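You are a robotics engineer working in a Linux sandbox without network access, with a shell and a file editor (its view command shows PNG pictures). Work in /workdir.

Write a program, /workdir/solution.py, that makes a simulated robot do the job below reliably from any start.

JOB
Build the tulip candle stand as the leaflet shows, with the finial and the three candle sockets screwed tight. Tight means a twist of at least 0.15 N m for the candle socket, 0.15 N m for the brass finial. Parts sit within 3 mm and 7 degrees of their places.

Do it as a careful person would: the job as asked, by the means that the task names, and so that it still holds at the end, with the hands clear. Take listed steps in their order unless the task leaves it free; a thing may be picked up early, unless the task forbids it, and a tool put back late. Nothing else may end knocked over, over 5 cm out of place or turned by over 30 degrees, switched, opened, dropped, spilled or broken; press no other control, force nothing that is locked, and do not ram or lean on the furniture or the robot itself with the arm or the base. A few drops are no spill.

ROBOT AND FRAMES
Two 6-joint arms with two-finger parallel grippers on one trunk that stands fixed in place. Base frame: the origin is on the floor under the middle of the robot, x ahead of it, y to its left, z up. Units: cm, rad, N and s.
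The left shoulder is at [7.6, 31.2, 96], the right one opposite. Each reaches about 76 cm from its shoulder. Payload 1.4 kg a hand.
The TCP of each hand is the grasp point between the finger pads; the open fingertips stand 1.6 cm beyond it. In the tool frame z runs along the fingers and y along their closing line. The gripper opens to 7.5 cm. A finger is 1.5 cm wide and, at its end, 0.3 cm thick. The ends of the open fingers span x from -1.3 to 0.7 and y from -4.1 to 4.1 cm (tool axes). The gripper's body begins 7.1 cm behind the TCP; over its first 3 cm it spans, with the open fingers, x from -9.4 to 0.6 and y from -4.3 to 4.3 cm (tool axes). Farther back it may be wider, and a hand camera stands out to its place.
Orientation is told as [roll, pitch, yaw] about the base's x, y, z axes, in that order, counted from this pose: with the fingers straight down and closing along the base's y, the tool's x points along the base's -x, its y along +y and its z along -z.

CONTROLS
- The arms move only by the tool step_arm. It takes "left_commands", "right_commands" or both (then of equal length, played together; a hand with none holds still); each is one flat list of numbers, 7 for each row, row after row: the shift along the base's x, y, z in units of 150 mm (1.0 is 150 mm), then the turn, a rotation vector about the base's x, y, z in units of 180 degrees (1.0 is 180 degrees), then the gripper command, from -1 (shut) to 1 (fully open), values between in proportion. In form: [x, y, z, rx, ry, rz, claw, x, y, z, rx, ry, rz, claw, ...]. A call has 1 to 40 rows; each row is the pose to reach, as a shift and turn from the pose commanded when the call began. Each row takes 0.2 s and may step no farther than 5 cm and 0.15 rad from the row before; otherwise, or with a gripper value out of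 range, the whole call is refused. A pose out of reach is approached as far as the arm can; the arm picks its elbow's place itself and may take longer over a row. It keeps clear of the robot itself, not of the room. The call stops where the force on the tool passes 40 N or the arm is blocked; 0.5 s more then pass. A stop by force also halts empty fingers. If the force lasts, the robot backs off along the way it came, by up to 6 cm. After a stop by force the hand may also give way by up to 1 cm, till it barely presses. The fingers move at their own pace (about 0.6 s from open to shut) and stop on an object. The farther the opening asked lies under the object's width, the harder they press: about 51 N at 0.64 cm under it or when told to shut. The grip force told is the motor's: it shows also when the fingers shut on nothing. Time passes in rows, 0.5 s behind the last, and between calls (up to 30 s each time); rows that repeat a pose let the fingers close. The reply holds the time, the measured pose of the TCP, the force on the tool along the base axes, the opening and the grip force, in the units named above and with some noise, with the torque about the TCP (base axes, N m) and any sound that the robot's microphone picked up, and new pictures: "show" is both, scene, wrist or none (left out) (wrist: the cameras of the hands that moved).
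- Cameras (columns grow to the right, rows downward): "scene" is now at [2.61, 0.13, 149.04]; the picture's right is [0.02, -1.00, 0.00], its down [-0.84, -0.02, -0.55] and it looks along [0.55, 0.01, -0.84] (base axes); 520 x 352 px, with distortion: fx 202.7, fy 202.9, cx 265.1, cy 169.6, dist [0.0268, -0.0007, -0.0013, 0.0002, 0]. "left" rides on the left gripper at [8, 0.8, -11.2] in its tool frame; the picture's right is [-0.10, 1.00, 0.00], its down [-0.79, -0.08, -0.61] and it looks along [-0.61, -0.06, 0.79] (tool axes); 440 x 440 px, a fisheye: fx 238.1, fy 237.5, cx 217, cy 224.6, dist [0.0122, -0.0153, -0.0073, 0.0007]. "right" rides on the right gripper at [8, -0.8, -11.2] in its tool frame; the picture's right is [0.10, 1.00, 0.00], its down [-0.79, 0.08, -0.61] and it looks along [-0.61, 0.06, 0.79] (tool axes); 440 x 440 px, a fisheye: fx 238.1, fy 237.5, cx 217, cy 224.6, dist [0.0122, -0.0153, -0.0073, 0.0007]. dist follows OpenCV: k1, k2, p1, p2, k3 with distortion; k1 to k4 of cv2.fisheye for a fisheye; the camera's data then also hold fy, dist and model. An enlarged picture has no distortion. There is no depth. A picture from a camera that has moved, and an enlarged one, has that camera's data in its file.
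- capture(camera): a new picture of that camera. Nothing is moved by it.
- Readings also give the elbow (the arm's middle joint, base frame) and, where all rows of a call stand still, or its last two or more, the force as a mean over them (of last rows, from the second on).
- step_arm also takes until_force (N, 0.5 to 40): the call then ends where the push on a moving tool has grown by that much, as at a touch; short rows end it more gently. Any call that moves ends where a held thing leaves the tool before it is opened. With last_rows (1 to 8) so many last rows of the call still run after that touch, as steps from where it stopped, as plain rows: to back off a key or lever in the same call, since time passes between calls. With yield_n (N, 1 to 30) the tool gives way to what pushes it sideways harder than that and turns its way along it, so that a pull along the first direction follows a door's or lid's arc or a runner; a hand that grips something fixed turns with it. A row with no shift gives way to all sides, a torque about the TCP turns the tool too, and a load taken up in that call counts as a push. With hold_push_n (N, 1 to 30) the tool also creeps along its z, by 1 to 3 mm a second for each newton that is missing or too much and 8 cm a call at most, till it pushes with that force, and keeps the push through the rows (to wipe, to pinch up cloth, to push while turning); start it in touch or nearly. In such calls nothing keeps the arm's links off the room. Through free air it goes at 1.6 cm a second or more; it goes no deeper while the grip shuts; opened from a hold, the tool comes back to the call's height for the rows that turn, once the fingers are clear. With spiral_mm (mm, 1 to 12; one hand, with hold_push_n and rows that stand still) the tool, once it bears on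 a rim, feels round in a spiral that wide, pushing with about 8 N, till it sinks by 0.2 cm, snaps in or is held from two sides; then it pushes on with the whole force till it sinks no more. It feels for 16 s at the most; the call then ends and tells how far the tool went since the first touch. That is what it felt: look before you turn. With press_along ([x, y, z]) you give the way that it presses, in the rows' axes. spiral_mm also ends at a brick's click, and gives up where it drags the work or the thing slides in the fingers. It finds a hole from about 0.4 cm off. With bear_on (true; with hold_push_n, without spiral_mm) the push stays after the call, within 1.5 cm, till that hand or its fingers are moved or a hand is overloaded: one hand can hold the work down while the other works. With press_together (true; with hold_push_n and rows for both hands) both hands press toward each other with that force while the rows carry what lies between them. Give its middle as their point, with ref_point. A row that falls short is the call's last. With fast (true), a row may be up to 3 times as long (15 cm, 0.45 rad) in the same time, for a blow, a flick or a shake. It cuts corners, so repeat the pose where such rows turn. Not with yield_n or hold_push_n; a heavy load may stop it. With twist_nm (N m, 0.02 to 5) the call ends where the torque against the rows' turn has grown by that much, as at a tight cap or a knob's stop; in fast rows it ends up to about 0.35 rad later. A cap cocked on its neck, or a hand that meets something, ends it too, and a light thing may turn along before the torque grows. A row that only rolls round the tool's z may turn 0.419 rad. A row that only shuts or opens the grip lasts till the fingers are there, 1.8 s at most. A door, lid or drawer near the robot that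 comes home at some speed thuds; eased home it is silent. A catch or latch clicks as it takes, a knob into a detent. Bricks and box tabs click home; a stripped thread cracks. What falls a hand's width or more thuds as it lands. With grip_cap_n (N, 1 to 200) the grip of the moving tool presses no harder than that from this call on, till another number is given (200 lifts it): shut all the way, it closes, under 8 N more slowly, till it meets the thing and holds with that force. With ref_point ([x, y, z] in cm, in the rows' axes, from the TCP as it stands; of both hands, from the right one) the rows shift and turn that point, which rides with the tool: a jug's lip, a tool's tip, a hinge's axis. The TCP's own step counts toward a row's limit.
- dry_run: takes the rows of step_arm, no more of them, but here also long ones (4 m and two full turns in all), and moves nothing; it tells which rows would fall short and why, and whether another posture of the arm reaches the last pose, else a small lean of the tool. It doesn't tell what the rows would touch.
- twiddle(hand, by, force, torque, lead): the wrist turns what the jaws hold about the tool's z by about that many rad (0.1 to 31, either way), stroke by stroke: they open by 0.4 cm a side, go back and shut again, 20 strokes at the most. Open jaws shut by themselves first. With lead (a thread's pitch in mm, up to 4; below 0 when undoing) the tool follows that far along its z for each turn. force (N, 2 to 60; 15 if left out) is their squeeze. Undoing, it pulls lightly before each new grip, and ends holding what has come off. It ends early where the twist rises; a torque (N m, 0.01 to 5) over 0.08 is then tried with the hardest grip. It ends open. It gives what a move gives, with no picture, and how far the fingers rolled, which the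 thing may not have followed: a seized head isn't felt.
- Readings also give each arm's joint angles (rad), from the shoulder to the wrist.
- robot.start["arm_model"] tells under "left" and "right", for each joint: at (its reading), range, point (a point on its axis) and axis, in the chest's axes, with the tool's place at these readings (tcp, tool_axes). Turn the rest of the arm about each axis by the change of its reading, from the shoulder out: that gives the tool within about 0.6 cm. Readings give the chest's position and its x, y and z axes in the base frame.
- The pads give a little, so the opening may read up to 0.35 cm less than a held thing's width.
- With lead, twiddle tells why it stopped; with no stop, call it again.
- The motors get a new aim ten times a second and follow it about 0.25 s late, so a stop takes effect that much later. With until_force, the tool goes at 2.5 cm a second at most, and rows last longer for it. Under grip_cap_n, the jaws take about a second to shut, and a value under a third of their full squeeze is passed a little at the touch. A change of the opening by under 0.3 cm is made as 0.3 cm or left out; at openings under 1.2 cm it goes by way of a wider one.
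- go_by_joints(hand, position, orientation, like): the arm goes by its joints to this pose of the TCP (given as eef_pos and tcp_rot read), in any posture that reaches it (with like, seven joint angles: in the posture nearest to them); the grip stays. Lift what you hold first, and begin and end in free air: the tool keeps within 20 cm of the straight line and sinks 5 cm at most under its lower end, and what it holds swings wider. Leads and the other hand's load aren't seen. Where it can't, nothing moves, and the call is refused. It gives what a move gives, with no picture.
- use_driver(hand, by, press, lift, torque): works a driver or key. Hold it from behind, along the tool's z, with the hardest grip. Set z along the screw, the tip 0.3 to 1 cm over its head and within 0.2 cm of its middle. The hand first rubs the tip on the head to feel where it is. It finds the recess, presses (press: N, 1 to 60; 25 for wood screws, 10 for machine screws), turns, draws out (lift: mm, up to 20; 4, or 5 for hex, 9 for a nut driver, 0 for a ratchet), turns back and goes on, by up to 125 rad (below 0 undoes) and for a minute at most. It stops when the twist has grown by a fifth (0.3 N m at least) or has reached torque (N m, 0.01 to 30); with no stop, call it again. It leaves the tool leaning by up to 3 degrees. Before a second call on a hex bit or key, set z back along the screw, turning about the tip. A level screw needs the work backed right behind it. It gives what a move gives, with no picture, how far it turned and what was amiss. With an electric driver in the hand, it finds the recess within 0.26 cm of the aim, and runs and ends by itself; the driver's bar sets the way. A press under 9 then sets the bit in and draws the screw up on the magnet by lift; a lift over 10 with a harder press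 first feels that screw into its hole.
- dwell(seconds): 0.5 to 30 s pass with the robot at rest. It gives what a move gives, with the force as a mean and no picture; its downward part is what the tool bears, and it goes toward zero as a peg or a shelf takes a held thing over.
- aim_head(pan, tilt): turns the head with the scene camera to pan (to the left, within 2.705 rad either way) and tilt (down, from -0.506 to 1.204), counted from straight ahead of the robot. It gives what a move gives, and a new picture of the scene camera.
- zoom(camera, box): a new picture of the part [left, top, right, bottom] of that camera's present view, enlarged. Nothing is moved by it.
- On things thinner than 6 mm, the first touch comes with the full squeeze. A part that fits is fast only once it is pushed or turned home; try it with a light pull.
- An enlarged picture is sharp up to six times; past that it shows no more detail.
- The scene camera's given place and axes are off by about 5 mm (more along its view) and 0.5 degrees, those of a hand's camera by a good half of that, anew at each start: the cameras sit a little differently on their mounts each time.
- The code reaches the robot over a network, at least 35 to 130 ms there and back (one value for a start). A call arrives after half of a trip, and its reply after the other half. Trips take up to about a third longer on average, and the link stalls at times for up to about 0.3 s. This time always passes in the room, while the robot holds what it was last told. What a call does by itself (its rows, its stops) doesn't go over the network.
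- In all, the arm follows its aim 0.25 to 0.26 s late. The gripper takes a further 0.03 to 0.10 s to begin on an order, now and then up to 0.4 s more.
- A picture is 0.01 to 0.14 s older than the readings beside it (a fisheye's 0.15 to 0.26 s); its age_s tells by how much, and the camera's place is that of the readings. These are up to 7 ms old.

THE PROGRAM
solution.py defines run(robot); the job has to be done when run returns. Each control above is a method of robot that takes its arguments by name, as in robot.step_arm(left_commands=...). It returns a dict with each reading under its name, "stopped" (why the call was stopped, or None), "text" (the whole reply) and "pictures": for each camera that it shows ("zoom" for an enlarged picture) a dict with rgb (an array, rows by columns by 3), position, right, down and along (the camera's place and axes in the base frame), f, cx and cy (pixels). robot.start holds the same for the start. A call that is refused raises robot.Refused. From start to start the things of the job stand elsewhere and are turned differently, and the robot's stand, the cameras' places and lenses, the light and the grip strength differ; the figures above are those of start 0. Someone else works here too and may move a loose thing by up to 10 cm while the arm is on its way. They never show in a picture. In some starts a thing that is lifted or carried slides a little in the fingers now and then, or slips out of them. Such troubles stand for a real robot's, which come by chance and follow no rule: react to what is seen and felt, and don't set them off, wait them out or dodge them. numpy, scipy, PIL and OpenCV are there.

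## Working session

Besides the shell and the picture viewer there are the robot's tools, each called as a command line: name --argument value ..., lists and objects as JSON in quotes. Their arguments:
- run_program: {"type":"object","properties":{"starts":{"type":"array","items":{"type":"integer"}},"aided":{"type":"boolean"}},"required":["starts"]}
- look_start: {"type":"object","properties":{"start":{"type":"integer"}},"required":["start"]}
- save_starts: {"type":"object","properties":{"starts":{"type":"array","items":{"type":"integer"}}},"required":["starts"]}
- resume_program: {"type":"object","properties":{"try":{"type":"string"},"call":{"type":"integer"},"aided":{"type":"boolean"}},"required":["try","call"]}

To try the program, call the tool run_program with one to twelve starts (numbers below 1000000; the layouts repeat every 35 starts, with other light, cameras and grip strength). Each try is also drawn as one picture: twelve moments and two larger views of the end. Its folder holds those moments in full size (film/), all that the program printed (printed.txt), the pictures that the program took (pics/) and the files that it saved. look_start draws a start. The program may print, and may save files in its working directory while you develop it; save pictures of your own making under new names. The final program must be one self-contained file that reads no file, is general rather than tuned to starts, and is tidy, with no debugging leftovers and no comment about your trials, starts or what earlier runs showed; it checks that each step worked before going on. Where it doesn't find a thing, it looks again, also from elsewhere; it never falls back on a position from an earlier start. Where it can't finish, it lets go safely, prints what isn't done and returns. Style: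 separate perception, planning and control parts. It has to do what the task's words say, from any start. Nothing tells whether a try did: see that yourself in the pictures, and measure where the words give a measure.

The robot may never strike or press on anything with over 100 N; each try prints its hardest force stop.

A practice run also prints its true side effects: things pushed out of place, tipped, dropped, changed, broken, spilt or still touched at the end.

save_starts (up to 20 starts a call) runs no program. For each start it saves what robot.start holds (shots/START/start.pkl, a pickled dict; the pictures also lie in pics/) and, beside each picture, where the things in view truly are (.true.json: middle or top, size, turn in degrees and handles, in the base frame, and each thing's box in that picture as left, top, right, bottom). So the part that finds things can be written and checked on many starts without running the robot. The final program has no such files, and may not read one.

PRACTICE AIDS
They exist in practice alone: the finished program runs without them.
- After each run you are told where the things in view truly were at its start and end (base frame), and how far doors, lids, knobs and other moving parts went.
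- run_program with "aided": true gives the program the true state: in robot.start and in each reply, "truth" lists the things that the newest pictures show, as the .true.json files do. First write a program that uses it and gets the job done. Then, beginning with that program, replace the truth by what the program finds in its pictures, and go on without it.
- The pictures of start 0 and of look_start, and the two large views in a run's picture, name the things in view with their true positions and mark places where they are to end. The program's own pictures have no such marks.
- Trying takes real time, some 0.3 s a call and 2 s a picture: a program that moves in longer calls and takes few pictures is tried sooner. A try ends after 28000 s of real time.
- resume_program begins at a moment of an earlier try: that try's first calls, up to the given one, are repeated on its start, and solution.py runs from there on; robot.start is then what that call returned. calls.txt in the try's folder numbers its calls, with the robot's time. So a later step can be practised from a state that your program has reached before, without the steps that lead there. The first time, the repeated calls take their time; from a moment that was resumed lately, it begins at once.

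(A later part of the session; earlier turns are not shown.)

```bash
cd /workdir; cat src/40_eyes*
```

```text
# =====================================================================================
# Perception: looking at the parts
# =====================================================================================

CLEAR = 0.33


class Part(Frame):
    """A part of the stand. Its parent is the table, the hand that holds it or the part that it sits on."""

    def __init__(self, kind, table):
        super().__init__(table, np.eye(4), np.zeros(6), kind.stored)
        self.kind, self.seat, self.rest, self.rivals = kind, None, np.eye(4), []

    @property
    def yaw(self):
        """The azimuth that tells how the part is turned; a round part that stands has none."""
        return azimuth_of(self.at[:3, 2]) if is_lying(self.at) else azimuth_of(self.at[:3, 0]) * (not self.kind.round)

    @property
    def middle(self):
        return apply(self.at, self.kind.middle)

    def slips(self, amounts):
        """Twists of the held part, from rows of how far it slides along the pads, swings between them and spins."""
        axes = self.local[:3, :3]
        grip = axes @ self.kind.grip_point
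        turns = np.outer(amounts[:, 2], Y) + np.outer(amounts[:, 3] * (not self.kind.round), axes[:, 2])
        return np.c_[amounts[:, :2] @ (X, Z) + grip - Rotation.from_rotvec(turns).apply(grip), turns]

    def big_slips(self, count=7000):
        """Many twists by which the held part may have slipped, from small to large; half of them slide far down."""
        random = np.random.default_rng(0)
        twists = self.slips(random.laplace(size=(count, 4)) * (0.25, 0.25, 5 * DEG, 6 * DEG))
        slides = random.uniform(0, self.kind.height - self.kind.tip_height, count // 2)
        twists[::2, :3] -= np.outer(slides, self.parent.at[2, :3])
        return twists

    def allow_slip(self, shift, angle):
        """Lets the held part have slipped a little."""
        twists = self.slips(np.diag([shift, shift, angle, angle]))
        self.loosen(np.r_[0, 0.01, 0, np.array([0.3, 0.1, 0.3]) * DEG])
        self.estimate.cov[self.block, self.block] += twists.T @ twists

    @property
    def skew(self):
        """By how much a mounted branch is turned in its pocket."""
        return self.seat.miss(self)[5]

    def centre_in_hand(self):
        """Takes into account that the pads hold the gripped axis midway between them and along their faces."""
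        for _ in range(2):
            local = self.local
            reach, axis = local[:3, :3] @ self.kind.grip_point, local[:3, 2]
            rows = np.zeros((2, len(self.estimate.mean)))
            rows[0, self.block] = lever(reach)[1] / 0.025
            rows[1, self.block] = np.r_[0, 0, 0, np.cross(axis, Y)] / (0.7 * DEG)
            self.estimate.correct(np.array([(local[1, 3] + reach[1]) / 0.025, axis[1] / (0.7 * DEG)]), rows)


class Seat:
    """Where a kind of part belongs on another part, and how far above that it begins to enter."""

    def __init__(self, kind, parent, local, entry):
        self.kind, self.parent, self.local, self.entry = kind, parent, local, entry
        self.part, self.done = None, False

    @property
    def at(self):
        return self.parent.at @ self.local

    def miss(self, part):
        """The twist by which a part is off this seat, in the seat's axes; a round part has no turn to be off by."""
        relative = inv(self.at) @ part.at
        turn = turn_between(Z, relative[:3, 2]) if part.kind.round else relative[:3, :3]
        return np.r_[relative[:3, 3], rotvec(turn)]

    def holds(self, part, rise=0.0):
        """Whether a part is seen to sit here, at most a rise too high."""
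        miss = self.miss(part)
        return np.hypot(*miss[:2]) < 0.32 and miss[2] < rise + 0.28 and np.linalg.norm(miss[3:]) < 6 * DEG

    def fill(self, part):
        if part is not None:
            part.seat = self
        elif self.part is not None:
            self.part.seat, self.done = None, False
        self.part = part


class Doubt:
    """A note that a part was not seen where and as it had seemed to be."""

    def __init__(self, part):
        self.kind, self.at = part.kind, part.at

    def concerns(self, thing):
        """Whether a part or a match is of that kind, and rests in that place and in that way."""
        alike = self.kind is thing.kind and is_lying(self.at) == is_lying(thing.at)
        return alike and np.linalg.norm((self.at - thing.at)[:2, 3]) < 1.5


class Eyes:
    """The cameras, and what has been seen with them."""

    def __init__(self, link, estimate, arms):
        self.link, self.estimate, self.arms = link, estimate, arms
        self.table = Frame(Anchor(estimate), upright((0, 0, 74.0)), spread(0, 0.02, 0.4, 0))
        self.lens = link.robot.start['pictures']['scene']
        self.camera = Frame(Anchor(estimate, camera_pose(self.lens)), np.eye(4), spread(0.6, 0.7, 0.9))
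        self.parts, self.holders, self.doubts, self.background = [], [], [], []
        self.lost = [Part(kind, self.table) for kinds in LOOK_ALIKES for kind in kinds for _ in range(kind.count)]
        self.foot, self.overview, self.layout = self.lost[0], None, None

    @property
    def level(self):
        return self.table.at[2, 3]

    @property
    def stand(self):
        """The foot and what is mounted on it."""
        return [part for part in self.parts if part is self.foot or part.seat]

    @property
    def loose(self):
        return [part for part in self.parts if part.parent is self.table and part is not self.foot]

    def near(self, point, radius):
        """The parts at rest that reach into a ball."""
        return [part for part in self.parts
                if part.parent not in self.arms and np.linalg.norm(part.middle - point) < radius + part.kind.size]

    def picture(self, arm, data):
        if not arm:
            self.camera.parent.at = camera_pose(data)
        return Picture(data, (arm or self).camera)

    def whole(self, arm):
        """A picture by an arm's camera or, with None, by the head's."""
        name = arm.side if arm else 'scene'
        return self.picture(arm, self.link.call('capture', camera=name)['pictures'][name])

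    def zoom(self, arm, centre, radius):
        """An enlarged picture round a point."""
        owner = arm or self
        whole = Lens(owner.lens, owner.camera)
        pixel = whole.project(centre)[0]
        half = max(radius * whole.focal[0] / np.linalg.norm(centre - owner.camera.at[:3, 3]), whole.size[1] / 12)
        half = np.minimum(half * whole.size / whole.size[1], whole.size / 2)
        pixel = np.clip(pixel, half, whole.size - half)
        box = [int(round(v)) for v in (*(pixel - half), *(pixel + half))]
        return self.picture(arm, self.link.call('zoom', camera=arm.side if arm else 'scene', box=box)['pictures']['zoom'])

    def fit(self, pictures, bodies):
        """Fits bodies to pictures: first all that is at rest as a whole, then the hands, their loads and the rest one by one."""
        riding = [body for body in bodies if body in self.arms or body.parent in self.arms]
        resting = [body for body in bodies if body not in riding]
        groups = [resting] + [[body] for body in riding + resting * (len(resting) > 1)]
        return Fit(self.estimate, pictures, bodies, [*self.arms, *self.parts]).run(groups)

    def look(self, arms, centre, radius):
        """Takes a picture round a point with the arm at work, and one with an arm that watches, and fits what is there.

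        Where the watcher's picture does not fit, its pose is sought more widely; if that fails too it is left out.
        """
        bodies = [arms[0], *filter(None, [arms[0].held]), *self.near(centre, radius)]
        pictures = [self.zoom(arm, centre, radius) for arm in arms]
        for doubt in (0, 0.5) * (len(arms) - 1):
            arms[1].loosen(doubt)
            fit = self.fit(pictures, bodies)
            if fit.support(bodies[1:], pictures[1:]) > CLEAR:
                return fit
            fit.undo()
        return self.fit(pictures[:1], bodies)

    def overlook(self, arm, parts):
        """Fits parts to all that an arm's camera sees; if they fit badly it tries a new picture, as the arm may have swung."""
        fit = self.fit([self.whole(arm)], [arm, *parts])
        if parts and fit.support(parts) < 0.44:
            fit.undo()
            arm.loosen(0.3)
            fit = self.fit([self.whole(arm)], [arm, *parts])
        return fit

    def turn_head(self, pan, tilt):
        self.overview = self.picture(None, self.link.call('aim_head', pan=pan, tilt=tilt)['pictures']['scene'])
        self.background = []

    def map_trays(self):
        """Maps the trays, and tells whether both are in view."""
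        outlines = Layout.floors(self.overview, self.level)
        if len(outlines) == 2:
            self.layout = Layout(outlines)
        return len(outlines) == 2

    def table_pictures(self):
        """The head's pictures of the middle of the table and of the trays."""
        return [self.zoom(None, np.r_[place, self.level + 3], 20) for place in self.layout.places]

    def remember(self):
        """Notes how the table looks while all is in order, so that a part that falls later shows as a change."""
        if not self.lost and all(lean_of(part.at) < 6 * DEG for part in self.loose):
            self.background = self.table_pictures()

    def lose(self, part):
        """Gives up what is known of a part's place."""
        if part.seat:
            part.seat.fill(None)
        self.parts.remove(part)
        self.lost.append(part)

    def doubt(self, part):
        self.doubts.append(Doubt(part))

    def doubted(self, thing):
        """How many doubts there are about a part or a match."""
        return sum(doubt.concerns(thing) for doubt in self.doubts)

    def trust(self, match):
        return match.score * 0.6 ** self.doubted(match)

    def adopt(self, part, match):
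        """Takes a lost part to rest on the table or a tray, where the line of sight to a match comes down."""
        at, camera = match.at, match.camera
        if part is self.foot:
            at = at @ upright((0, 0, 0), THIRD * round(wrap(part.yaw - azimuth_of(at[:3, 0])) / THIRD))
        sight = at[:3, 3] - camera.at[:3, 3]
        keep = np.diag([1.0, 1, 0, 0, 0, 1])
        keep[:2, 2] = -sight[:2] / sight[2]
        part.put(camera, inv(camera.at) @ at, np.zeros(6))
        part.attach(self.table, match.spread(), keep)
        part.nominal[2, 3] = self.layout.ground(at[:3, 3]) + match.rest[2, 3]
        part.rest, part.shape = match.rest, match.shape
        self.lost.remove(part)
        self.parts.append(part)

    def find(self, views, kinds):
        """Gives the lost parts of some look-alike kinds those free places that, all in all, match them best.

        Each view is a picture, and a mask of where in it a part may have fallen.
        """
        lost, matches, places = [part for part in self.lost if part.kind in kinds], [], []
        for kind, (picture, stirred) in product(dict.fromkeys(part.kind for part in lost), views):
            free, ground = uncovered(picture, self.parts), (self.layout, self.level)
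            matches += search(picture, free, kind, kind.rests, kind.stored, *ground)
            matches += search(picture, free * stirred, kind, kind.rests + kind.falls, kind.shape, *ground, 0.15)
        for match in sorted(matches, key=self.trust, reverse=True):
            if all(gap_between(match, other) > (-0.3 if other.kind in kinds else -2.5) for other in self.loose):
                place = next((place for place in places if gap_between(match, place[0]) < -0.3), None)
                (places if place is None else place).append([match] if place is None else match)
        options = [[[match for match in place if match.kind is part.kind] for place in places] for part in lost]
        scores = np.array([[self.trust(rivals[0]) if rivals else 0 for rivals in row] for row in options])
        for i, j in zip(*linear_sum_assignment(scores.reshape(len(lost), len(places)), maximize=True)):
            if rivals := options[i][j]:
                self.adopt(lost[i], rivals[0])
                standing = [match for match in rivals if not is_lying(match.at)]
                lost[i].rivals = distinct(standing[:1] + rivals, 7) if self.background and lost[i] is not self.foot else []

    def search_all(self, views):
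        """Searches views by one camera for the lost parts, and keeps those whose edges bear them out."""
        known = list(self.parts)
        for kinds in LOOK_ALIKES:
            self.find(views, kinds)
        found = [part for part in self.parts if part not in known]
        fit = self.fit([picture for picture, _ in views], found)
        for part in found:
            if fit.support([part]) < (0.2 if part.rivals else CLEAR):
                self.doubt(part)
                self.lose(part)

    def search_with(self, arm):
        """Searches all that an arm's camera sees."""
        picture = self.whole(arm)
        tint = sum(picture.tints[name] for name in {part.kind.tint for part in self.lost})
        self.search_all([(picture, cv2.blur(tint, (5, 5)) > cv2.blur(tint, (41, 41)) + 0.15)])

    def examine(self, part, pictures):
        """Settles in which of the ways that it seemed to a part rests, flat or propped up, from close pictures."""
        before, trials = self.estimate.save(), []
        for match, propped in product(part.rivals, (False, True)):
            self.estimate.restore(before)
            part.put(self.table, inv(self.table.at) @ match.at, match.spread(propped))
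            part.shape = match.shape
            support = self.fit(pictures, [part]).support([part])
            trials.append((support - 0.05 * propped, match, part.nominal, self.estimate.save()))
        support, match, part.nominal, state = max(trials, key=lambda trial: trial[0])
        self.estimate.restore(state if support > CLEAR else before)
        part.rest, part.shape, part.rivals = match.rest, match.shape, []
        if support <= CLEAR:
            self.doubt(part)
            self.lose(part)
        elif support > 0.5:
            self.doubts = [doubt for doubt in self.doubts if not doubt.concerns(part)]

    def find_stand(self, picture):
        """Finds the stand again, which may have been pushed or turned; a bare foot that does not show is given up."""
        before, nominal, trials = self.estimate.save(), self.foot.nominal, []
        for turn in sorted(range(-56, 57, 8), key=abs):
            self.estimate.restore(before)
            self.foot.nominal = nominal @ upright((0, 0, 0), turn * DEG)
            self.foot.loosen(spread(4, 0, 0, 3))
            trials.append((self.fit([picture], self.stand).support(self.stand), self.foot.nominal, self.estimate.save()))
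            if trials[-1][0] > 0.52:
                break
        support, self.foot.nominal, state = max(trials, key=lambda trial: trial[0])
        self.estimate.restore(state)
        if support < CLEAR:
            self.foot.nominal = nominal
            self.estimate.restore(before)
            if self.stand == [self.foot]:
                self.lose(self.foot)

    def survey(self):
        """Finds the stand and all loose parts with the head's camera.

        A part is kept if it is seen where it was: the more reason there is to think that it has moved, the more clearly.
        """
        pictures = self.table_pictures()
        changes = [picture.changes(earlier) for picture, earlier in zip(pictures, self.background or pictures)]
        if self.foot in self.parts:
            self.find_stand(pictures[0])
        fit = self.fit(pictures, self.loose)
        for part in self.loose:
            shown = np.array([1 - uncovered(picture, [part]) for picture in pictures])
            reasons = self.doubted(part) + int(np.sum(shown * changes) > 0.2 * np.sum(shown))
            if reasons > 1 or fit.support([part]) < (0.15, 0.45)[reasons]:
                self.lose(part)
        self.search_all([(picture, cv2.dilate(change, np.ones((9, 9), np.uint8))) for picture, change in zip(pictures, changes)])
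        self.background = self.background or pictures

    def check_round(self, arm, point):
        """Makes sure, with an arm's camera, that the loose parts round a point are still where they were."""
        parts = [part for part in self.near(point, 14) if part in self.loose]
        fit = self.overlook(arm, parts)
        sightings = [fit.sighting(fit.pictures[0], part) for part in parts if not self.doubted(part)]
        gone = [s.body for s in sightings if len(s) > 0.3 * s.wanted and s.support() < 0.24]
        for part in gone:
            self.doubt(part)
        if gone:
            fit.undo()
            raise Trouble('the %s is not where it was' % gone[0].kind)
        if fit.support(parts) < CLEAR:
            fit.undo()
            raise Trouble('the parts round the %s hand are not seen clearly' % arm.side)

    def look_over(self):
        """Fits the whole stand to a picture by the head; its branches may have turned in their pockets."""
        self.foot.loosen(spread(0.5, 0, 0, 1.5))
        for part in self.stand:
            if part.kind is BRANCH:
                part.loosen(spread(0.005, 0.05, 0.005, 3))
        height = max(part.at[2, 3] + part.kind.height for part in self.stand) - self.level
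        return self.fit([self.zoom(None, self.foot.at[:3, 3] + 0.7 * height * Z, 0.66 * height)], self.stand)

    def missing(self):
        """The glasses of the stand that the head's camera does not see on it."""
        fit = self.look_over()
        return [part for part in self.stand if part.kind is GLASS and fit.support([part]) < CLEAR]
```

```bash
cd /workdir; cat src/25_parts* src/30_est*; cat dev.py x12.py mk.sh resume.txt a42.py
```

```text
# =====================================================================================
# What the parts look like, where they go and how they are held
# =====================================================================================

POCKET_RADIUS, PLATE_TOP, POCKET_TOP, POST_TOP, STUD_TOP = 1.8, 10.5, 12.5, 13.4, 15.8
CUP_REACH, CUP_TOP, CUP_STUD_TOP, PEG_TOP = 6.6, 3.6, 4.8, 3.06
FOOT_RADIUS, FOOT_HEEL = 6.8, 5.7
TRAY_FLOOR, RIM_TOP, RIM_WIDTH = 0.6, 1.7, 1.1
FULL_OPENING = 7.5
THIRD = 2 * math.pi / 3


def foot_shape():
    shape = Shape().lathe([
        (0, 0), (6.8, 0), (6.8, 2.0), (6.2, 2.6), (3.6, 2.6), (3.0, 3.2), (1.1, 4.2), (0.9, 4.95), (1.75, 6.42),
        (0.79, 8.42), (1.39, 9.39), (2.9, 10.18), (2.9, PLATE_TOP), (0.85, PLATE_TOP), (0.85, POST_TOP),
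        (0.37, POST_TOP), (0.37, STUD_TOP - 0.08), (0.29, STUD_TOP), (0, STUD_TOP)])
    for k in range(3):
        at = upright((0, 0, 0), k * THIRD)
        shape.box((POCKET_RADIUS - 0.82, POCKET_RADIUS + 0.82), (-0.82, 0.82), (PLATE_TOP + 0.002, POCKET_TOP), at)
        shape.block([(x, y, z) for y in (-0.38, 0.38)
                     for x, z in ((2.3, 9.59), (2.3, 10.49), (6.98, 10.29), (6.98, 10.49))], at)
        shape.box((5.94, 6.98), (-0.484, 0.484), (10.492, 10.88), at)
    return shape


def branch_shape():
    shape = Shape().box((-0.57, 0.56), (-0.57, 0.57), (2.07, PEG_TOP)).box((-0.45, 0.45), (-0.45, 0.45), (0, 2.068))
    shape.tube([(x, 0, z) for x, z in ((0.56, 2.57), (1.58, 2.57), (2.37, 2.21), (3.14, 1.27), (4.03, 0.8),
                                       (5.51, 0.8), (6.33, 1.25), (6.68, 2.16))], 0.385)
    return shape.lathe([(0, 2.39), (0.48, 2.39), (0.89, 2.6), (0.89, CUP_TOP), (0.27, CUP_TOP),
                        (0.27, CUP_STUD_TOP - 0.08), (0.19, CUP_STUD_TOP), (0, CUP_STUD_TOP)], pose((CUP_REACH, 0, 0)))


def candle_shape():
    return turned([(0, 0), (0.7, 0), (0.7, 5.59), (0.31, 6.2), (0, 6.2)], smooth=(2,))


def turned(profile, smooth=()):
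    return Shape().lathe(profile, smooth=smooth)


def toppled(slope, height, spin=0.0):
    """The pose of a part that has tipped: its axis rises by a slope from a height, and it has spun about that axis."""
    return pose(height * Z, rot(Y * (90 - slope) * DEG) @ rot(Z * spin * DEG))


class Kind:
    """One kind of part.

    bulk lists upright cylinders (x, y, radius, bottom, top) that enclose it. It is gripped on a round side of
    grip_radius that stands grip_at along its x, with the fingertips tip_height above its bottom. stored is its shape
    together with its holder. A search for it begins where its tint shows, taken as the point mark, and must score likeness;
    it stands in one of some yaws, or lies in one of the falls.
    """

    def __init__(self, name, shape, bulk, weight, grip_radius, tip_height, squeeze, likeness, grip_at=0.0,
                 count=3, tint='brass', mark=None, stored=None, yaws=(0.0,), falls=(), screws=False):
        self.name, self.shape, self.bulk, self.weight = name, shape, np.array(bulk, float), weight
        self.count, self.tint, self.stored, self.likeness = count, tint, stored or shape, likeness
        self.rests, self.round, self.screws = [upright((0, 0, 0), yaw) for yaw in yaws], len(yaws) == 1, screws
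        self.falls = [upright((0, 0, 0), yaw) @ fall for fall in falls for yaw in np.arange(0, 360, 10) * DEG]
        self.grip_radius, self.tip_height, self.squeeze, self.grip_at = grip_radius, tip_height, squeeze, grip_at
        self.opening = min(2 * grip_radius + 1.6, FULL_OPENING)
        self.height = self.bulk[:, 4].max()
        gripped = np.linalg.norm(self.bulk[:, :2] - (grip_at, 0), axis=1) < 0.5
        self.lift = max(3.5, self.bulk[gripped, 4].max() - tip_height + 0.6)
        back, front = np.min(self.bulk[:, 0] - self.bulk[:, 2]), np.max(self.bulk[:, 0] + self.bulk[:, 2])
        self.middle = np.array([(back + front) / 2, 0, self.height / 2])
        self.size = math.hypot(front - back, self.height) / 2
        self.mark = self.middle if mark is None else np.array(mark, float)
        self.grip_point = np.array([grip_at, 0, tip_height + 0.6])

    def cylinders(self, at):
        """Upright cylinders (x, y, z, radius, half the height) that stand for it at a pose."""
        x, y, radius, low, high = self.bulk.T
        if not is_lying(at):
            return np.c_[apply(at, np.c_[x, y, (low + high) / 2]), radius, (high - low) / 2 + radius * math.sin(lean_of(at))]
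        inset = np.minimum(radius, high - low) / 2
        return np.vstack([np.c_[apply(at, np.c_[x, y, z]), radius, radius] for z in np.linspace(low + inset, high - inset, 5)])

    def __repr__(self):
        return self.name


FOOT = Kind('foot', foot_shape(),
            [(0, 0, 6.8, 0, 2.6), (0, 0, 2.9, 2.6, POCKET_TOP), (0, 0, 0.85, POCKET_TOP, POST_TOP),
             (0, 0, 0.4, POST_TOP, STUD_TOP)]
            + [(*(r * heading(k * THIRD))[:2], 0.7, 9.7, 10.9) for k in range(3) for r in (3.6, 5.0, 6.4)],
            weight=17.0, grip_radius=0.48, tip_height=10.0, squeeze=200, likeness=0.28, grip_at=6.46,
            count=1, mark=(0, 0, PLATE_TOP), yaws=np.arange(0, 120, 6) * DEG)
BRANCH = Kind('branch', branch_shape(),
              [(0, 0, 0.8, 0, PEG_TOP), (1.6, 0, 0.7, 1.9, 3.0), (3.0, 0, 0.7, 0.8, 2.3), (4.4, 0, 0.7, 0.4, 1.2),
               (CUP_REACH, 0, 0.9, 0.6, CUP_TOP), (CUP_REACH, 0, 0.3, CUP_TOP, CUP_STUD_TOP)],
              weight=0.8, grip_radius=0.88, tip_height=2.3, squeeze=200, likeness=0.33, grip_at=CUP_REACH,
              mark=(3.3, 0, 1.2), stored=branch_shape().box((-1.0, 1.0), (-1.0, 1.0), (0, 1.8), edges=False),
              yaws=np.arange(0, 360, 10) * DEG,
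              falls=[toppled(slope, 0.45, spin) for slope in (3.3, 65) for spin in (92.5, -92.5)])
DISC = Kind('locking disc', turned([(0.42, 0.01), (0.42, 0), (2.59, 0), (2.59, 0.9), (0.42, 1.1), (0.42, 0.01)]),
            [(0, 0, 2.6, 0, 1.1)], weight=0.8, grip_radius=2.59, tip_height=0.15, squeeze=25, likeness=0.6, count=1,
            falls=[toppled(65, 1.1)])
FINIAL = Kind('finial', turned([(0, 0), (1.33, 0), (1.33, 1.8), (0.5, 2.41), (0.78, 3.09), (0.13, 4.3), (0, 4.3)]),
              [(0, 0, 1.35, 0, 2.1), (0, 0, 0.8, 2.1, 4.3)], weight=0.5, grip_radius=1.33, tip_height=0.35, squeeze=32,
              likeness=0.45, count=1, mark=(0, 0, 1.2), falls=[toppled(0, 1.33)], screws=True)
PAN = Kind('wax pan', turned([(0.36, 0.01), (0.36, 0), (2.78, 0), (2.78, 0.96), (2.66, 0.96), (2.66, 0.2), (0.36, 0.2),
                              (0.36, 0.01)]),
           [(0, 0, 2.8, 0, 1.0)], weight=0.3, grip_radius=2.78, tip_height=0.15, squeeze=20, likeness=0.45,
           falls=[toppled(63, 1.25)])
SOCKET = Kind('candle socket', turned([(0, 0), (1.435, 0), (1.435, 2.4), (1.28, 2.7), (0.9, 2.7), (0.75, 2.52), (0.75, 1.2),
                                       (0, 1.2)], smooth=(2, 5)),
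              [(0, 0, 1.45, 0, 2.7)], weight=0.5, grip_radius=1.435, tip_height=1.25, squeeze=32, likeness=0.6,
              falls=[toppled(0, 1.435)], screws=True)
CANDLE = Kind('candle', candle_shape(), [(0, 0, 0.7, 0, 6.7)], weight=0.1, grip_radius=0.7, tip_height=2.8, squeeze=12,
              likeness=0.38, tint='wax', stored=candle_shape().lathe([(0, 0), (1.385, 0), (1.385, 1.4), (0.7, 1.4)]),
              falls=[toppled(0, 0.7)])
GLASS = Kind('glass', turned([(1.7, 0.01), (1.7, 0), (1.88, 0), (1.88, 1.68), (1.88, 2.19), (2.76, 4.34), (2.52, 5.66),
                              (2.3, 7.18), (2.82, 9.04), (2.61, 9.04), (2.1, 7.18), (1.7, 0.01)], smooth=(4, 5, 6, 7, 10)),
             [(0, 0, 1.9, 0, 2.5), (0, 0, 2.85, 2.5, 9.05)], weight=0.5, grip_radius=2.8, tip_height=3.6, squeeze=15,
             likeness=0.3, tint='ruby', falls=[toppled(0.7, 2.7), toppled(11.5, 1.84)])
LOOK_ALIKES = (FOOT,), (GLASS,), (BRANCH,), (PAN, DISC), (SOCKET, FINIAL), (CANDLE,)

# The leaflet's steps: the kind, the kind that carries it, its poses on that, and how far above them it begins to enter.
LEAFLET = [
    (BRANCH, FOOT, [upright(POCKET_RADIUS * heading(k * THIRD) + PLATE_TOP * Z, k * THIRD) for k in range(3)], 2.0),
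    (DISC, FOOT, [pose((0, 0, 13.6))], 2.2),
    (FINIAL, FOOT, [pose((0, 0, 14.7))], 1.1),
    (PAN, BRANCH, [pose((CUP_REACH, 0, CUP_TOP))], 1.2),
    (SOCKET, BRANCH, [pose((CUP_REACH, 0, CUP_TOP + 0.22))], 0.98),
    (CANDLE, BRANCH, [pose((CUP_REACH, 0, CUP_TOP + 1.48))], 1.45),
    (GLASS, BRANCH, [pose((CUP_REACH, 0, CUP_TOP + 0.22))], 7.9)]

FINGER_TIP = np.array([0.69, 0.0, 1.45])
FINGER_SECTIONS = np.array([
    [(0.69, 0.0, 1.45), (-0.43, 0.0, 1.44), (-0.43, 0.28, 1.44), (0.69, 0.28, 1.45)],
    [(0.68, 0.02, -0.4), (-2.03, 0.02, -0.4), (-2.03, 0.69, -0.4), (0.68, 0.49, -0.4)],
    [(0.62, 0.11, -3.7), (-4.4, 0.11, -3.7), (-4.4, 0.93, -3.7), (0.62, 1.82, -3.7)],
    [(0.6, 0.2, -7.1), (-9.4, 0.2, -7.1), (-9.4, 1.5, -7.1), (0.6, 2.6, -7.1)]])


def gripper_shape(opening):
    """The two fingers, of which the outlines near the tips are known well, and the body behind them."""
    shape = Shape(0.15, 0.1)
    for side in (1, -1):
        sections = (FINGER_SECTIONS + (0, opening / 2, 0)) * (1, side, 1)
        for i, (near, far) in enumerate(zip(sections[:-1], sections[1:])):
            shape.block(np.vstack([near, far]), edges=False)
            normals = unit(np.cross(np.roll(far, -1, 0) - near, far - np.roll(near, -1, 0)))
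            normals *= np.sign(np.sum(normals * (near - near.mean(axis=0)), axis=1, keepdims=True))
            for j in range(4 if i < 2 else 0):
                shape.edge(near[j], far[j], normals[j - 1], normals[j], crease=False)
                if i == 0:
                    shape.edge(near[j], near[(j + 1) % 4], normals[j], Z, crease=False)
    return shape.box((-9.4, 0.6), (-4.6, 4.6), (-10.1, -6.2), edges=False).box((-7.4, -1.4), (-3, 3), (-20, -10.1), edges=False)

# =====================================================================================
# Perception: one joint estimate of where the cameras, the hands and the parts are
# =====================================================================================

def spread(shift, lean, height=None, yaw=None):
    """Standard deviations of a pose, from centimetres and degrees."""
    return np.array([shift, shift, shift if height is None else height,
                     lean * DEG, lean * DEG, (lean if yaw is None else yaw) * DEG])


class Estimate:
    """A Gaussian over all the small corrections that the frames need."""

    def __init__(self):
        self.mean, self.cov = np.zeros(0), np.zeros((0, 0))

    def add(self, deviations):
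        block = slice(len(self.mean), len(self.mean) + len(deviations))
        self.mean = np.r_[self.mean, np.zeros(len(deviations))]
        self.cov = block_diag(self.cov, np.diag(np.square(deviations)))
        return block

    def restart(self, block, deviations, rows=None, value=0):
        """Gives a block a value: as a new unknown, or as one that follows from the others by rows."""
        change = np.eye(len(self.mean))
        change[block] = 0 if rows is None else rows
        self.cov = change @ self.cov @ change.T
        self.mean = self.mean.copy()
        self.mean[block] = value
        self.loosen(block, deviations)

    def loosen(self, block, deviations):
        self.cov = self.cov.copy()
        self.cov[block, block] += np.diag(np.square(deviations))

    def save(self):
        return self.mean, self.cov

    def restore(self, saved):
        self.mean, self.cov = saved

    def correct(self, errors, rows, prior=None):
        """One Gauss-Newton step that brings weighted errors, with their slopes, to terms with a prior."""
        mean, cov = prior or self.save()
        information = rows.T @ rows
        pull = information @ (self.mean - mean) - rows.T @ errors
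        cov = np.linalg.solve(np.eye(len(mean)) + cov @ information, cov)
        self.cov = (cov + cov.T) / 2
        self.mean = mean + self.cov @ pull


class Anchor:
    """A pose that is taken as given."""

    def __init__(self, estimate, at=None, shape=None):
        self.estimate, self.shape = estimate, shape
        self.at = np.eye(4) if at is None else at

    def slope(self):
        return np.zeros((6, len(self.estimate.mean)))


class Frame:
    """An uncertain pose relative to a parent; with a shape it is a body."""

    def __init__(self, parent, nominal, deviations, shape=None):
        self.estimate, self.parent, self.nominal, self.shape = parent.estimate, parent, nominal, shape
        self.block = self.estimate.add(deviations)

    @property
    def local(self):
        return nudged(self.nominal, self.estimate.mean[self.block])

    @property
    def at(self):
        return self.parent.at @ self.local

    def slope(self):
        """How the frame's twist, in the base's axes, depends on the estimate."""
        above = self.parent.at
        rows = lever(above[:3, :3] @ self.local[:3, 3]) @ self.parent.slope()
        rows[:, self.block] += both(above[:3, :3])
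        return rows

    def seen_from(self, other):
        """The pose in another frame, and its slope in that frame's axes."""
        here, there = self.at, other.at
        return inv(there) @ here, both(there[:3, :3].T) @ (self.slope() - lever(here[:3, 3] - there[:3, 3]) @ other.slope())

    def doubt(self, other):
        """Standard deviations of the pose in another frame."""
        rows = self.seen_from(other)[1]
        return np.sqrt(np.maximum(np.sum(rows @ self.estimate.cov * rows, axis=1), 0))

    def put(self, parent, nominal, deviations):
        """Forgets where the frame was."""
        self.parent, self.nominal = parent, nominal
        self.estimate.restart(self.block, deviations)

    def attach(self, parent, deviations, keep=np.eye(6)):
        """Lets the frame ride on another parent from where it is now; keep maps the doubt that it takes along."""
        nominal, rows = self.seen_from(parent)
        self.parent, self.nominal = parent, nominal
        self.estimate.restart(self.block, deviations, keep @ rows)

    def loosen(self, deviations):
        self.estimate.loosen(self.block, deviations)

# ---------------------------------------------------------------- development hooks
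import pickle, time, os, traceback, sys
from PIL import Image
np.set_printoptions(precision=2, suppress=True, linewidth=200)
MM = np.array([10, 10, 10, 1 / DEG, 1 / DEG, 1 / DEG])
REC = []; SHOT = [0]; TAG = ['']
def packed(r):
    if not r.get('pictures'): return r
    return dict(r, pictures={k: dict(p, rgb=cv2.imencode('.png', np.ascontiguousarray(p['rgb']))[1].tobytes()) for k, p in r['pictures'].items()})
def watch(s, r):
    for line in r.get('text', '').splitlines():
        if any(w in line.lower() for w in ('sound', 'heard', 'crack', 'thud', 'click')): print('   [call %d: %s]' % (s.n, line[:150]))
class Recorder:
    def __init__(s, robot):
        s.r = robot; s.start = robot.start; s.Refused = robot.Refused; s.n = 0; s.clock = robot.start['clock']; s.last = robot.start; s.truth = {}
        s.f = open('rec.pkl', 'wb'); pickle.dump(('start', {}, robot.start), s.f)
    def __getattr__(s, name):
        def call(**kw):
            if s.n > LIMIT: raise KeyboardInterrupt('call limit')
            r = getattr(s.r, name)(**kw); s.n += 1; s.last = r; s.clock = r.get('clock', s.clock)
            if s.f.tell() > 30e6: s.f.close(); s.f = open('rec.pkl.%05d' % s.n, 'wb')
            pickle.dump((name, kw, packed(r)), s.f); s.f.flush(); watch(s, r)
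            if r.get('truth'): s.truth = {i: t for i, t in enumerate(list(r['truth']) + list(s.truth.values())[:16])}
            if any('out of reach' in k for k in r): print('   [call %d fell short]' % s.n)
            if r.get('stopped'): print('   [call %d stopped: %s]' % (s.n, r['stopped']))
            return r
        return call
def overlay(fit, pic, scale=1.0):
    im = cv2.resize(pic.rgb, None, fx=scale, fy=scale, interpolation=cv2.INTER_CUBIC)
    for b in fit.bodies:
        s = fit.sighting(pic, b, 300)
        col = (0, 255, 255) if isinstance(b, Arm) else (255, 0, 255) if isinstance(b.parent, Arm) else (0, 255, 0)
        for u in s.pixels:
            cv2.circle(im, tuple(int(round(16 * x)) for x in (u + 0.5) * scale - 0.5), 14, col, -1, cv2.LINE_AA, 4)
    return im[::-1, ::-1] if pic.camera.at[2, 1] > 0 else im
def name_of(b): return b.side if isinstance(b, Arm) else b.kind.name.split()[-1] if hasattr(b, 'kind') else 'holder'
_run = Eyes.fit
def report(fit, t0=None):
    if not fit.bodies or QUIET[0]: return fit
    TAG[0] = '>'.join([f.name for f in traceback.extract_stack() if f.name in TRACED][-2:]) + TAG[0][-6:] * TAG[0].endswith(' retry') * (t0 == 1)
    SHOT[0] += 1; text = []; now = fit.estimate.save(); cam = fit.pictures[0].camera
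    fit.estimate.restore(fit.prior); before = [inv(cam.at) @ b.at for b in fit.bodies]; fit.estimate.restore(now)
    for b, p in zip(fit.bodies, before):
        sups = [(lambda s: '%.2f/%d' % (s.support(), len(s)))(fit.sighting(pic, b)) for pic in fit.pictures]
        if any(not x.endswith('/0') for x in sups):
            text.append('%s %s d%.1f' % (name_of(b), ','.join(sups), 10 * np.linalg.norm((inv(cam.at) @ b.at)[:3, 3] - p[:3, 3])))
    print('  #%d %s: %s' % (SHOT[0], TAG[0], '; '.join(text[:18 if any(w in TAG[0] for w in ('missing', 'survey', 'check_round')) else 5])))
    ims = [np.ascontiguousarray(overlay(fit, p)) for p in fit.pictures]
    h = max(i.shape[0] for i in ims)
    im = np.hstack([np.pad(i, ((0, h - i.shape[0]), (0, 0), (0, 0))) for i in ims])
    cv2.putText(im, '%d %s' % (SHOT[0], TAG[0]), (4, 18), 0, 0.6, (255, 255, 0), 2)
    Image.fromarray(im).save('f%03d.jpg' % SHOT[0], quality=88)
    return fit
Eyes.fit = lambda *a, **k: report(_run(*a, **k))
_retry = Fit.retry
def retry_logged(fit, *a, **k):
    TAG[0] += ' retry'; return report(_retry(fit, *a, **k), 1)
Fit.retry = retry_logged
def things(reply):
    t = reply.get('truth', [])
    return t
class _P(pickle.Pickler):
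    def persistent_id(s, o):
        if isinstance(o, Recorder): return 'robot'
        if isinstance(o, (type, Kind, Shape)):
            for k, v in globals().items():
                if v is o and (k.isupper() or isinstance(o, type)): return 'g:' + k if not (isinstance(o, type) and o.__module__ != __name__) else None
            if isinstance(o, Shape):
                for k, v in globals().items():
                    if isinstance(v, Kind) and v.shape is o: return 's:' + k
                    if isinstance(v, Kind) and v.stored is o: return 't:' + k
        return None
def _pic_state(p): return {k: v for k, v in p.__dict__.items() if k not in ('slope', 'maps', 'tints')}
def _pic_set(p, d):
    p.__dict__.update(d); p.maps = {}
    tone = cv2.GaussianBlur(np.sqrt(p.rgb.astype(np.float32) + 12), (0, 0), 0.9)
    p.slope = [cv2.Sobel(tone, cv2.CV_32F, *order, ksize=3) / 8 for order in ((1, 0), (0, 1))]
Picture.__getstate__, Picture.__setstate__ = _pic_state, _pic_set
def checkpoint(job, name):
    with open('ck_%s.pkl' % name, 'wb') as f: _P(f).dump((job, SHOT[0], job.robot.n, job.robot.clock))
    print('== checkpoint %s at call %d' % (name, job.robot.n))
def restore(robot, path):
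    class U(pickle.Unpickler):
        def persistent_load(s, p):
            return robot if p == 'robot' else globals()[p[2:]] if p[0] == 'g' else globals()[p[2:]].shape if p[0] == 's' else globals()[p[2:]].stored
    job, SHOT[0], robot.n, _ = U(open(path, 'rb')).load()
    if not hasattr(job.arms[0], 'proven'):
        job.eyes.doubts = []
        for arm in job.arms: arm.approve(); arm.shapes = {}
    return job

TRACED = 'straighten review_thread find_stand survey need calibrate approach pick line_up poise feed lower check_seated screw tow missing search_with examine check_round'.split()
JOB = [None]
def traced(cls, name, after):
    inner = getattr(cls, name)
    def outer(self, *a, **k):
        out = inner(self, *a, **k); text = after(self, out, *a, **k)
        if text: print('   ', name, text)
        return out
    setattr(cls, name, outer)
def F(v): return np.array2string(np.asarray(v, float), precision=1, suppress_small=True, separator=' ')
traced(Hands, 'inspect', lambda s, out, part, seat, r: 'miss %s sd %s' % (F(seat.miss(part) * MM), F(part.doubt(seat.parent)[:3] * 10)))
traced(Hands, 'align', lambda s, out, arm, seat, *a: F(seat.miss(arm.held) * MM))
traced(Hands, 'clasp', lambda s, out, arm, kind, sq: 'w %.2f sq %d' % (arm.width, sq) if not (kind.screws and sq == kind.squeeze and arm.held is None and kind in [p.kind for p in s.eyes.stand]) else '')
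traced(Hands, 'turn', lambda s, out, arm, seat, angle: '%s %d deg T %s f %s w %.2f az %d' % (out, angle / DEG, arm.torque, F(arm.force), arm.width, attitude(arm.at)[0] / DEG))
traced(Hands, 'clasp', lambda *a: TW.clear())
traced(Hands, 'tighten', lambda s, out, arm, seat, angle: '%s T %s w %.2f miss %.1f' % ('TIGHT' if out is None else 'free', TW, arm.width, 10 * seat.miss(seat.part)[2]))
TW = []
traced(Arm, 'follow', lambda s, out, *a, **k: TW.append(round(float(s.torque[2]), 2)))
traced(Hands, 'start_thread', lambda s, out, arm, seat: '%s miss %s f %s' % (out, F(seat.miss(arm.held) * MM), F(arm.force)))
traced(Planner, 'choose_fetch', lambda s, out, *a: out and '%s at %s tilt %d az %d' % (out[0].side, F(out[1].at[:3, 3]), out[2] / DEG + .5, out[3] / DEG))
traced(Planner, 'choose_tow', lambda s, out, *a: out and '%s %s' % (out[0].side, [(F(p[:2, 3]), round(azimuth_of(p[:3, 0]) / DEG)) for p in out[2][::6]]))
traced(Planner, 'choose_stroke', lambda s, out, arm, seat: out[1] and '%s tilt %d angle %d' % (arm.side, out[1] / DEG + .5, out[3] / DEG + .5))
traced(Eyes, 'adopt', lambda s, out, part, m: bool(s.background) and '%s %s lean %d yaw %d score %.2f' % (part.kind, F(m.at[:3, 3]), lean_of(m.at) / DEG, part.yaw / DEG, m.score))
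def nearest_truth(part):
    ts = [t for t in JOB[0].robot.truth.values() if part.kind.name.split()[-1] in t['name']]
    t = min(ts, key=lambda t: np.linalg.norm(np.array(t['centre'][:2]) - part.middle[:2]), default=None)
    return t and (t['centre'], t.get('tilt'), t.get('yaw'))
QUIET = [False]
_examine = Eyes.examine
def examine_logged(s, part, pictures):
    QUIET[0] = True
    try: _examine(s, part, pictures)
    finally: QUIET[0] = False
    report(Fit(s.estimate, pictures, [part], [*s.arms, *s.parts]))
    print('    examined', part.kind, 'OK' if part in s.parts else 'REJECTED', F(part.middle), 'lean %d yaw %d' % (lean_of(part.at) / DEG, part.yaw / DEG), nearest_truth(part))
Eyes.examine = examine_logged
traced(Eyes, 'survey', lambda s, out: 'lost %s foot %s' % ([p.kind for p in s.lost], F(s.foot.at[:3, 3])))
traced(Arm, 'move', lambda s, out, *a, **k: any(f.name == 'feed' for f in traceback.extract_stack()[-5:-2]) and s.held and min((F(t.miss(s.held)[:3] * 10) for t in JOB[0].seats[BRANCH] if np.linalg.norm(t.miss(s.held)[:2]) < 1), default=''))
def true_skews(job):
    T = job.robot.last.get('truth') or []; foot = [t for t in T if 'foot' in t['name']]; bs = [t for t in T if t['name'] == 'brass branch']
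    if not (foot and bs): return ''
    tr = [min(bs, key=lambda t: np.linalg.norm(np.array(t['centre']) - s.part.middle)) for s in job.seats[BRANCH]]
    return 'truth %s foot %s %s' % ([round((t['yaw'] - foot[0]['yaw'] - 30) % 120 - 60) for t in tr], foot[0]['centre'][:2], foot[0]['yaw'])
traced(Eyes, 'look_over', lambda s, out: 'skew %s foot %s %.1f %s' % (F([t.part.skew / DEG for t in JOB[0].seats[BRANCH]]), np.round(s.foot.at[:2, 3], 2), s.foot.yaw / DEG, true_skews(JOB[0])))
NUDGE = []
traced(Arm, 'follow', lambda s, out, *a, **k: NUDGE.append((s.at[:3, 3], s.force)))
traced(Hands, 'clasp', lambda s, out, arm, *a: (NUDGE.clear(), NUDGE.append((arm.at[:3, 3], arm.force)))[0])
def nudge_text(s, out, arm, seat):
    y = seat.parent.seat.at[:3, 1]
    return '%s branch %d az %d moved %s force %s' % (arm.side, JOB[0].seats[BRANCH].index(seat.parent.seat), wrap(attitude(arm.at)[0] - azimuth_of(seat.parent.at[:3, 0])) / DEG,
        F([10 * y @ (p - NUDGE[0][0]) for p, f in NUDGE[1:-1]]), F([y @ f for p, f in NUDGE[1:-1]]))
traced(Hands, 'straighten', nudge_text)
_insist = Job.insist; COUNT = [0]
def insist(job, step, *a):
    name = step.__name__ if step.__name__ != 'mount' else '%s%d' % (a[0].kind.name.split()[-1], sum(s.done for s in job.seats[a[0].kind]) + 1)
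    if step.__name__ == 'mount': checkpoint(job, name)
    print('STEP', name, 'clock %.0f' % job.robot.clock, F(a[0].at[:3, 3]) if step.__name__ == 'mount' else ''); sys.stdout.flush()
    if STOP_AT and name == STOP_AT: raise Trouble('dev stop')
    return _insist(job, step, *a)
Job.insist = insist
STOP_AT = None; LIMIT = 1700
_prepare = Job.prepare
Job.prepare = lambda job: None if job.seats else _prepare(job)
def run(robot):
    robot = Recorder(robot); real = sys.stdout; sys.stdout = open('log.txt', 'w', buffering=1)
    try:
        if robot.start['clock'] > 0: job = restore(robot, open('/workdir/resume.txt').read().strip())
        else: job = Job(robot); job.robot = robot
        JOB[0] = job; print('first call', robot.n)
        try: job.build()
        except Trouble as trouble: print('Giving up:', trouble)
        job.finish(); print('clock', robot.clock)
    except BaseException: traceback.print_exc(file=sys.stdout)
    sys.stdout.close(); sys.stdout = real; step = ''; shown = 0
    lines = open('log.txt').read().splitlines()
    for line in lines:
        if line.startswith('STEP'): step = line.split()[1]
        if line.startswith(('Trouble', 'Giving')) and shown < 12: print(step, line[:100]); shown += 1
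    print('\n'.join(l[:150] for l in (lines[-6:] if any('Traceback' in l for l in lines) else lines[-2:])))
def _b(job):
    job.insist(job.straighten)
    for k in range(2):
        job.arms[0].link.call('dwell', seconds=20); job.eyes.look_over()
Job.build = _b
#!/bin/bash
cd /workdir; cat src/*.py "$@" > solution.py; python -m py_compile solution.py && python lint.py
/workdir/runs/025_start140/ck_candle1.pkl
"branch yaw and cup offsets against the foot over time, from the truth of aided runs"
import sys,off,numpy as np
for run in sys.argv[1:]:
    R=off.load('runs/%s/rec.pkl'%run,False); last=None
    marks={int(l.split()[-1]):l.split()[2] for l in open('runs/%s/log.txt'%run) if l.startswith('== checkpoint')}
    step=''; shown=set(); print(run)
    for i,(n,kw,r) in enumerate(R):
        step=marks.get(i,step); T=r.get('truth') or []
        foot=[t for t in T if 'foot' in t['name']]; br=[t for t in T if t['name']=='brass branch' and t['centre'][2]>86 and t['centre'][2]<87.2]
        if foot and br and step not in shown and n=='zoom' and kw['camera']=='scene':
            shown.add(step)
            print('  ',i,step,'foot',foot[0]['centre'],foot[0].get('yaw'),'branches',[round((t['yaw']-foot[0]['yaw']-90+60)%120-60,1) for t in br])
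    print(foot[0] if foot else '',br[0] if br else '')
```

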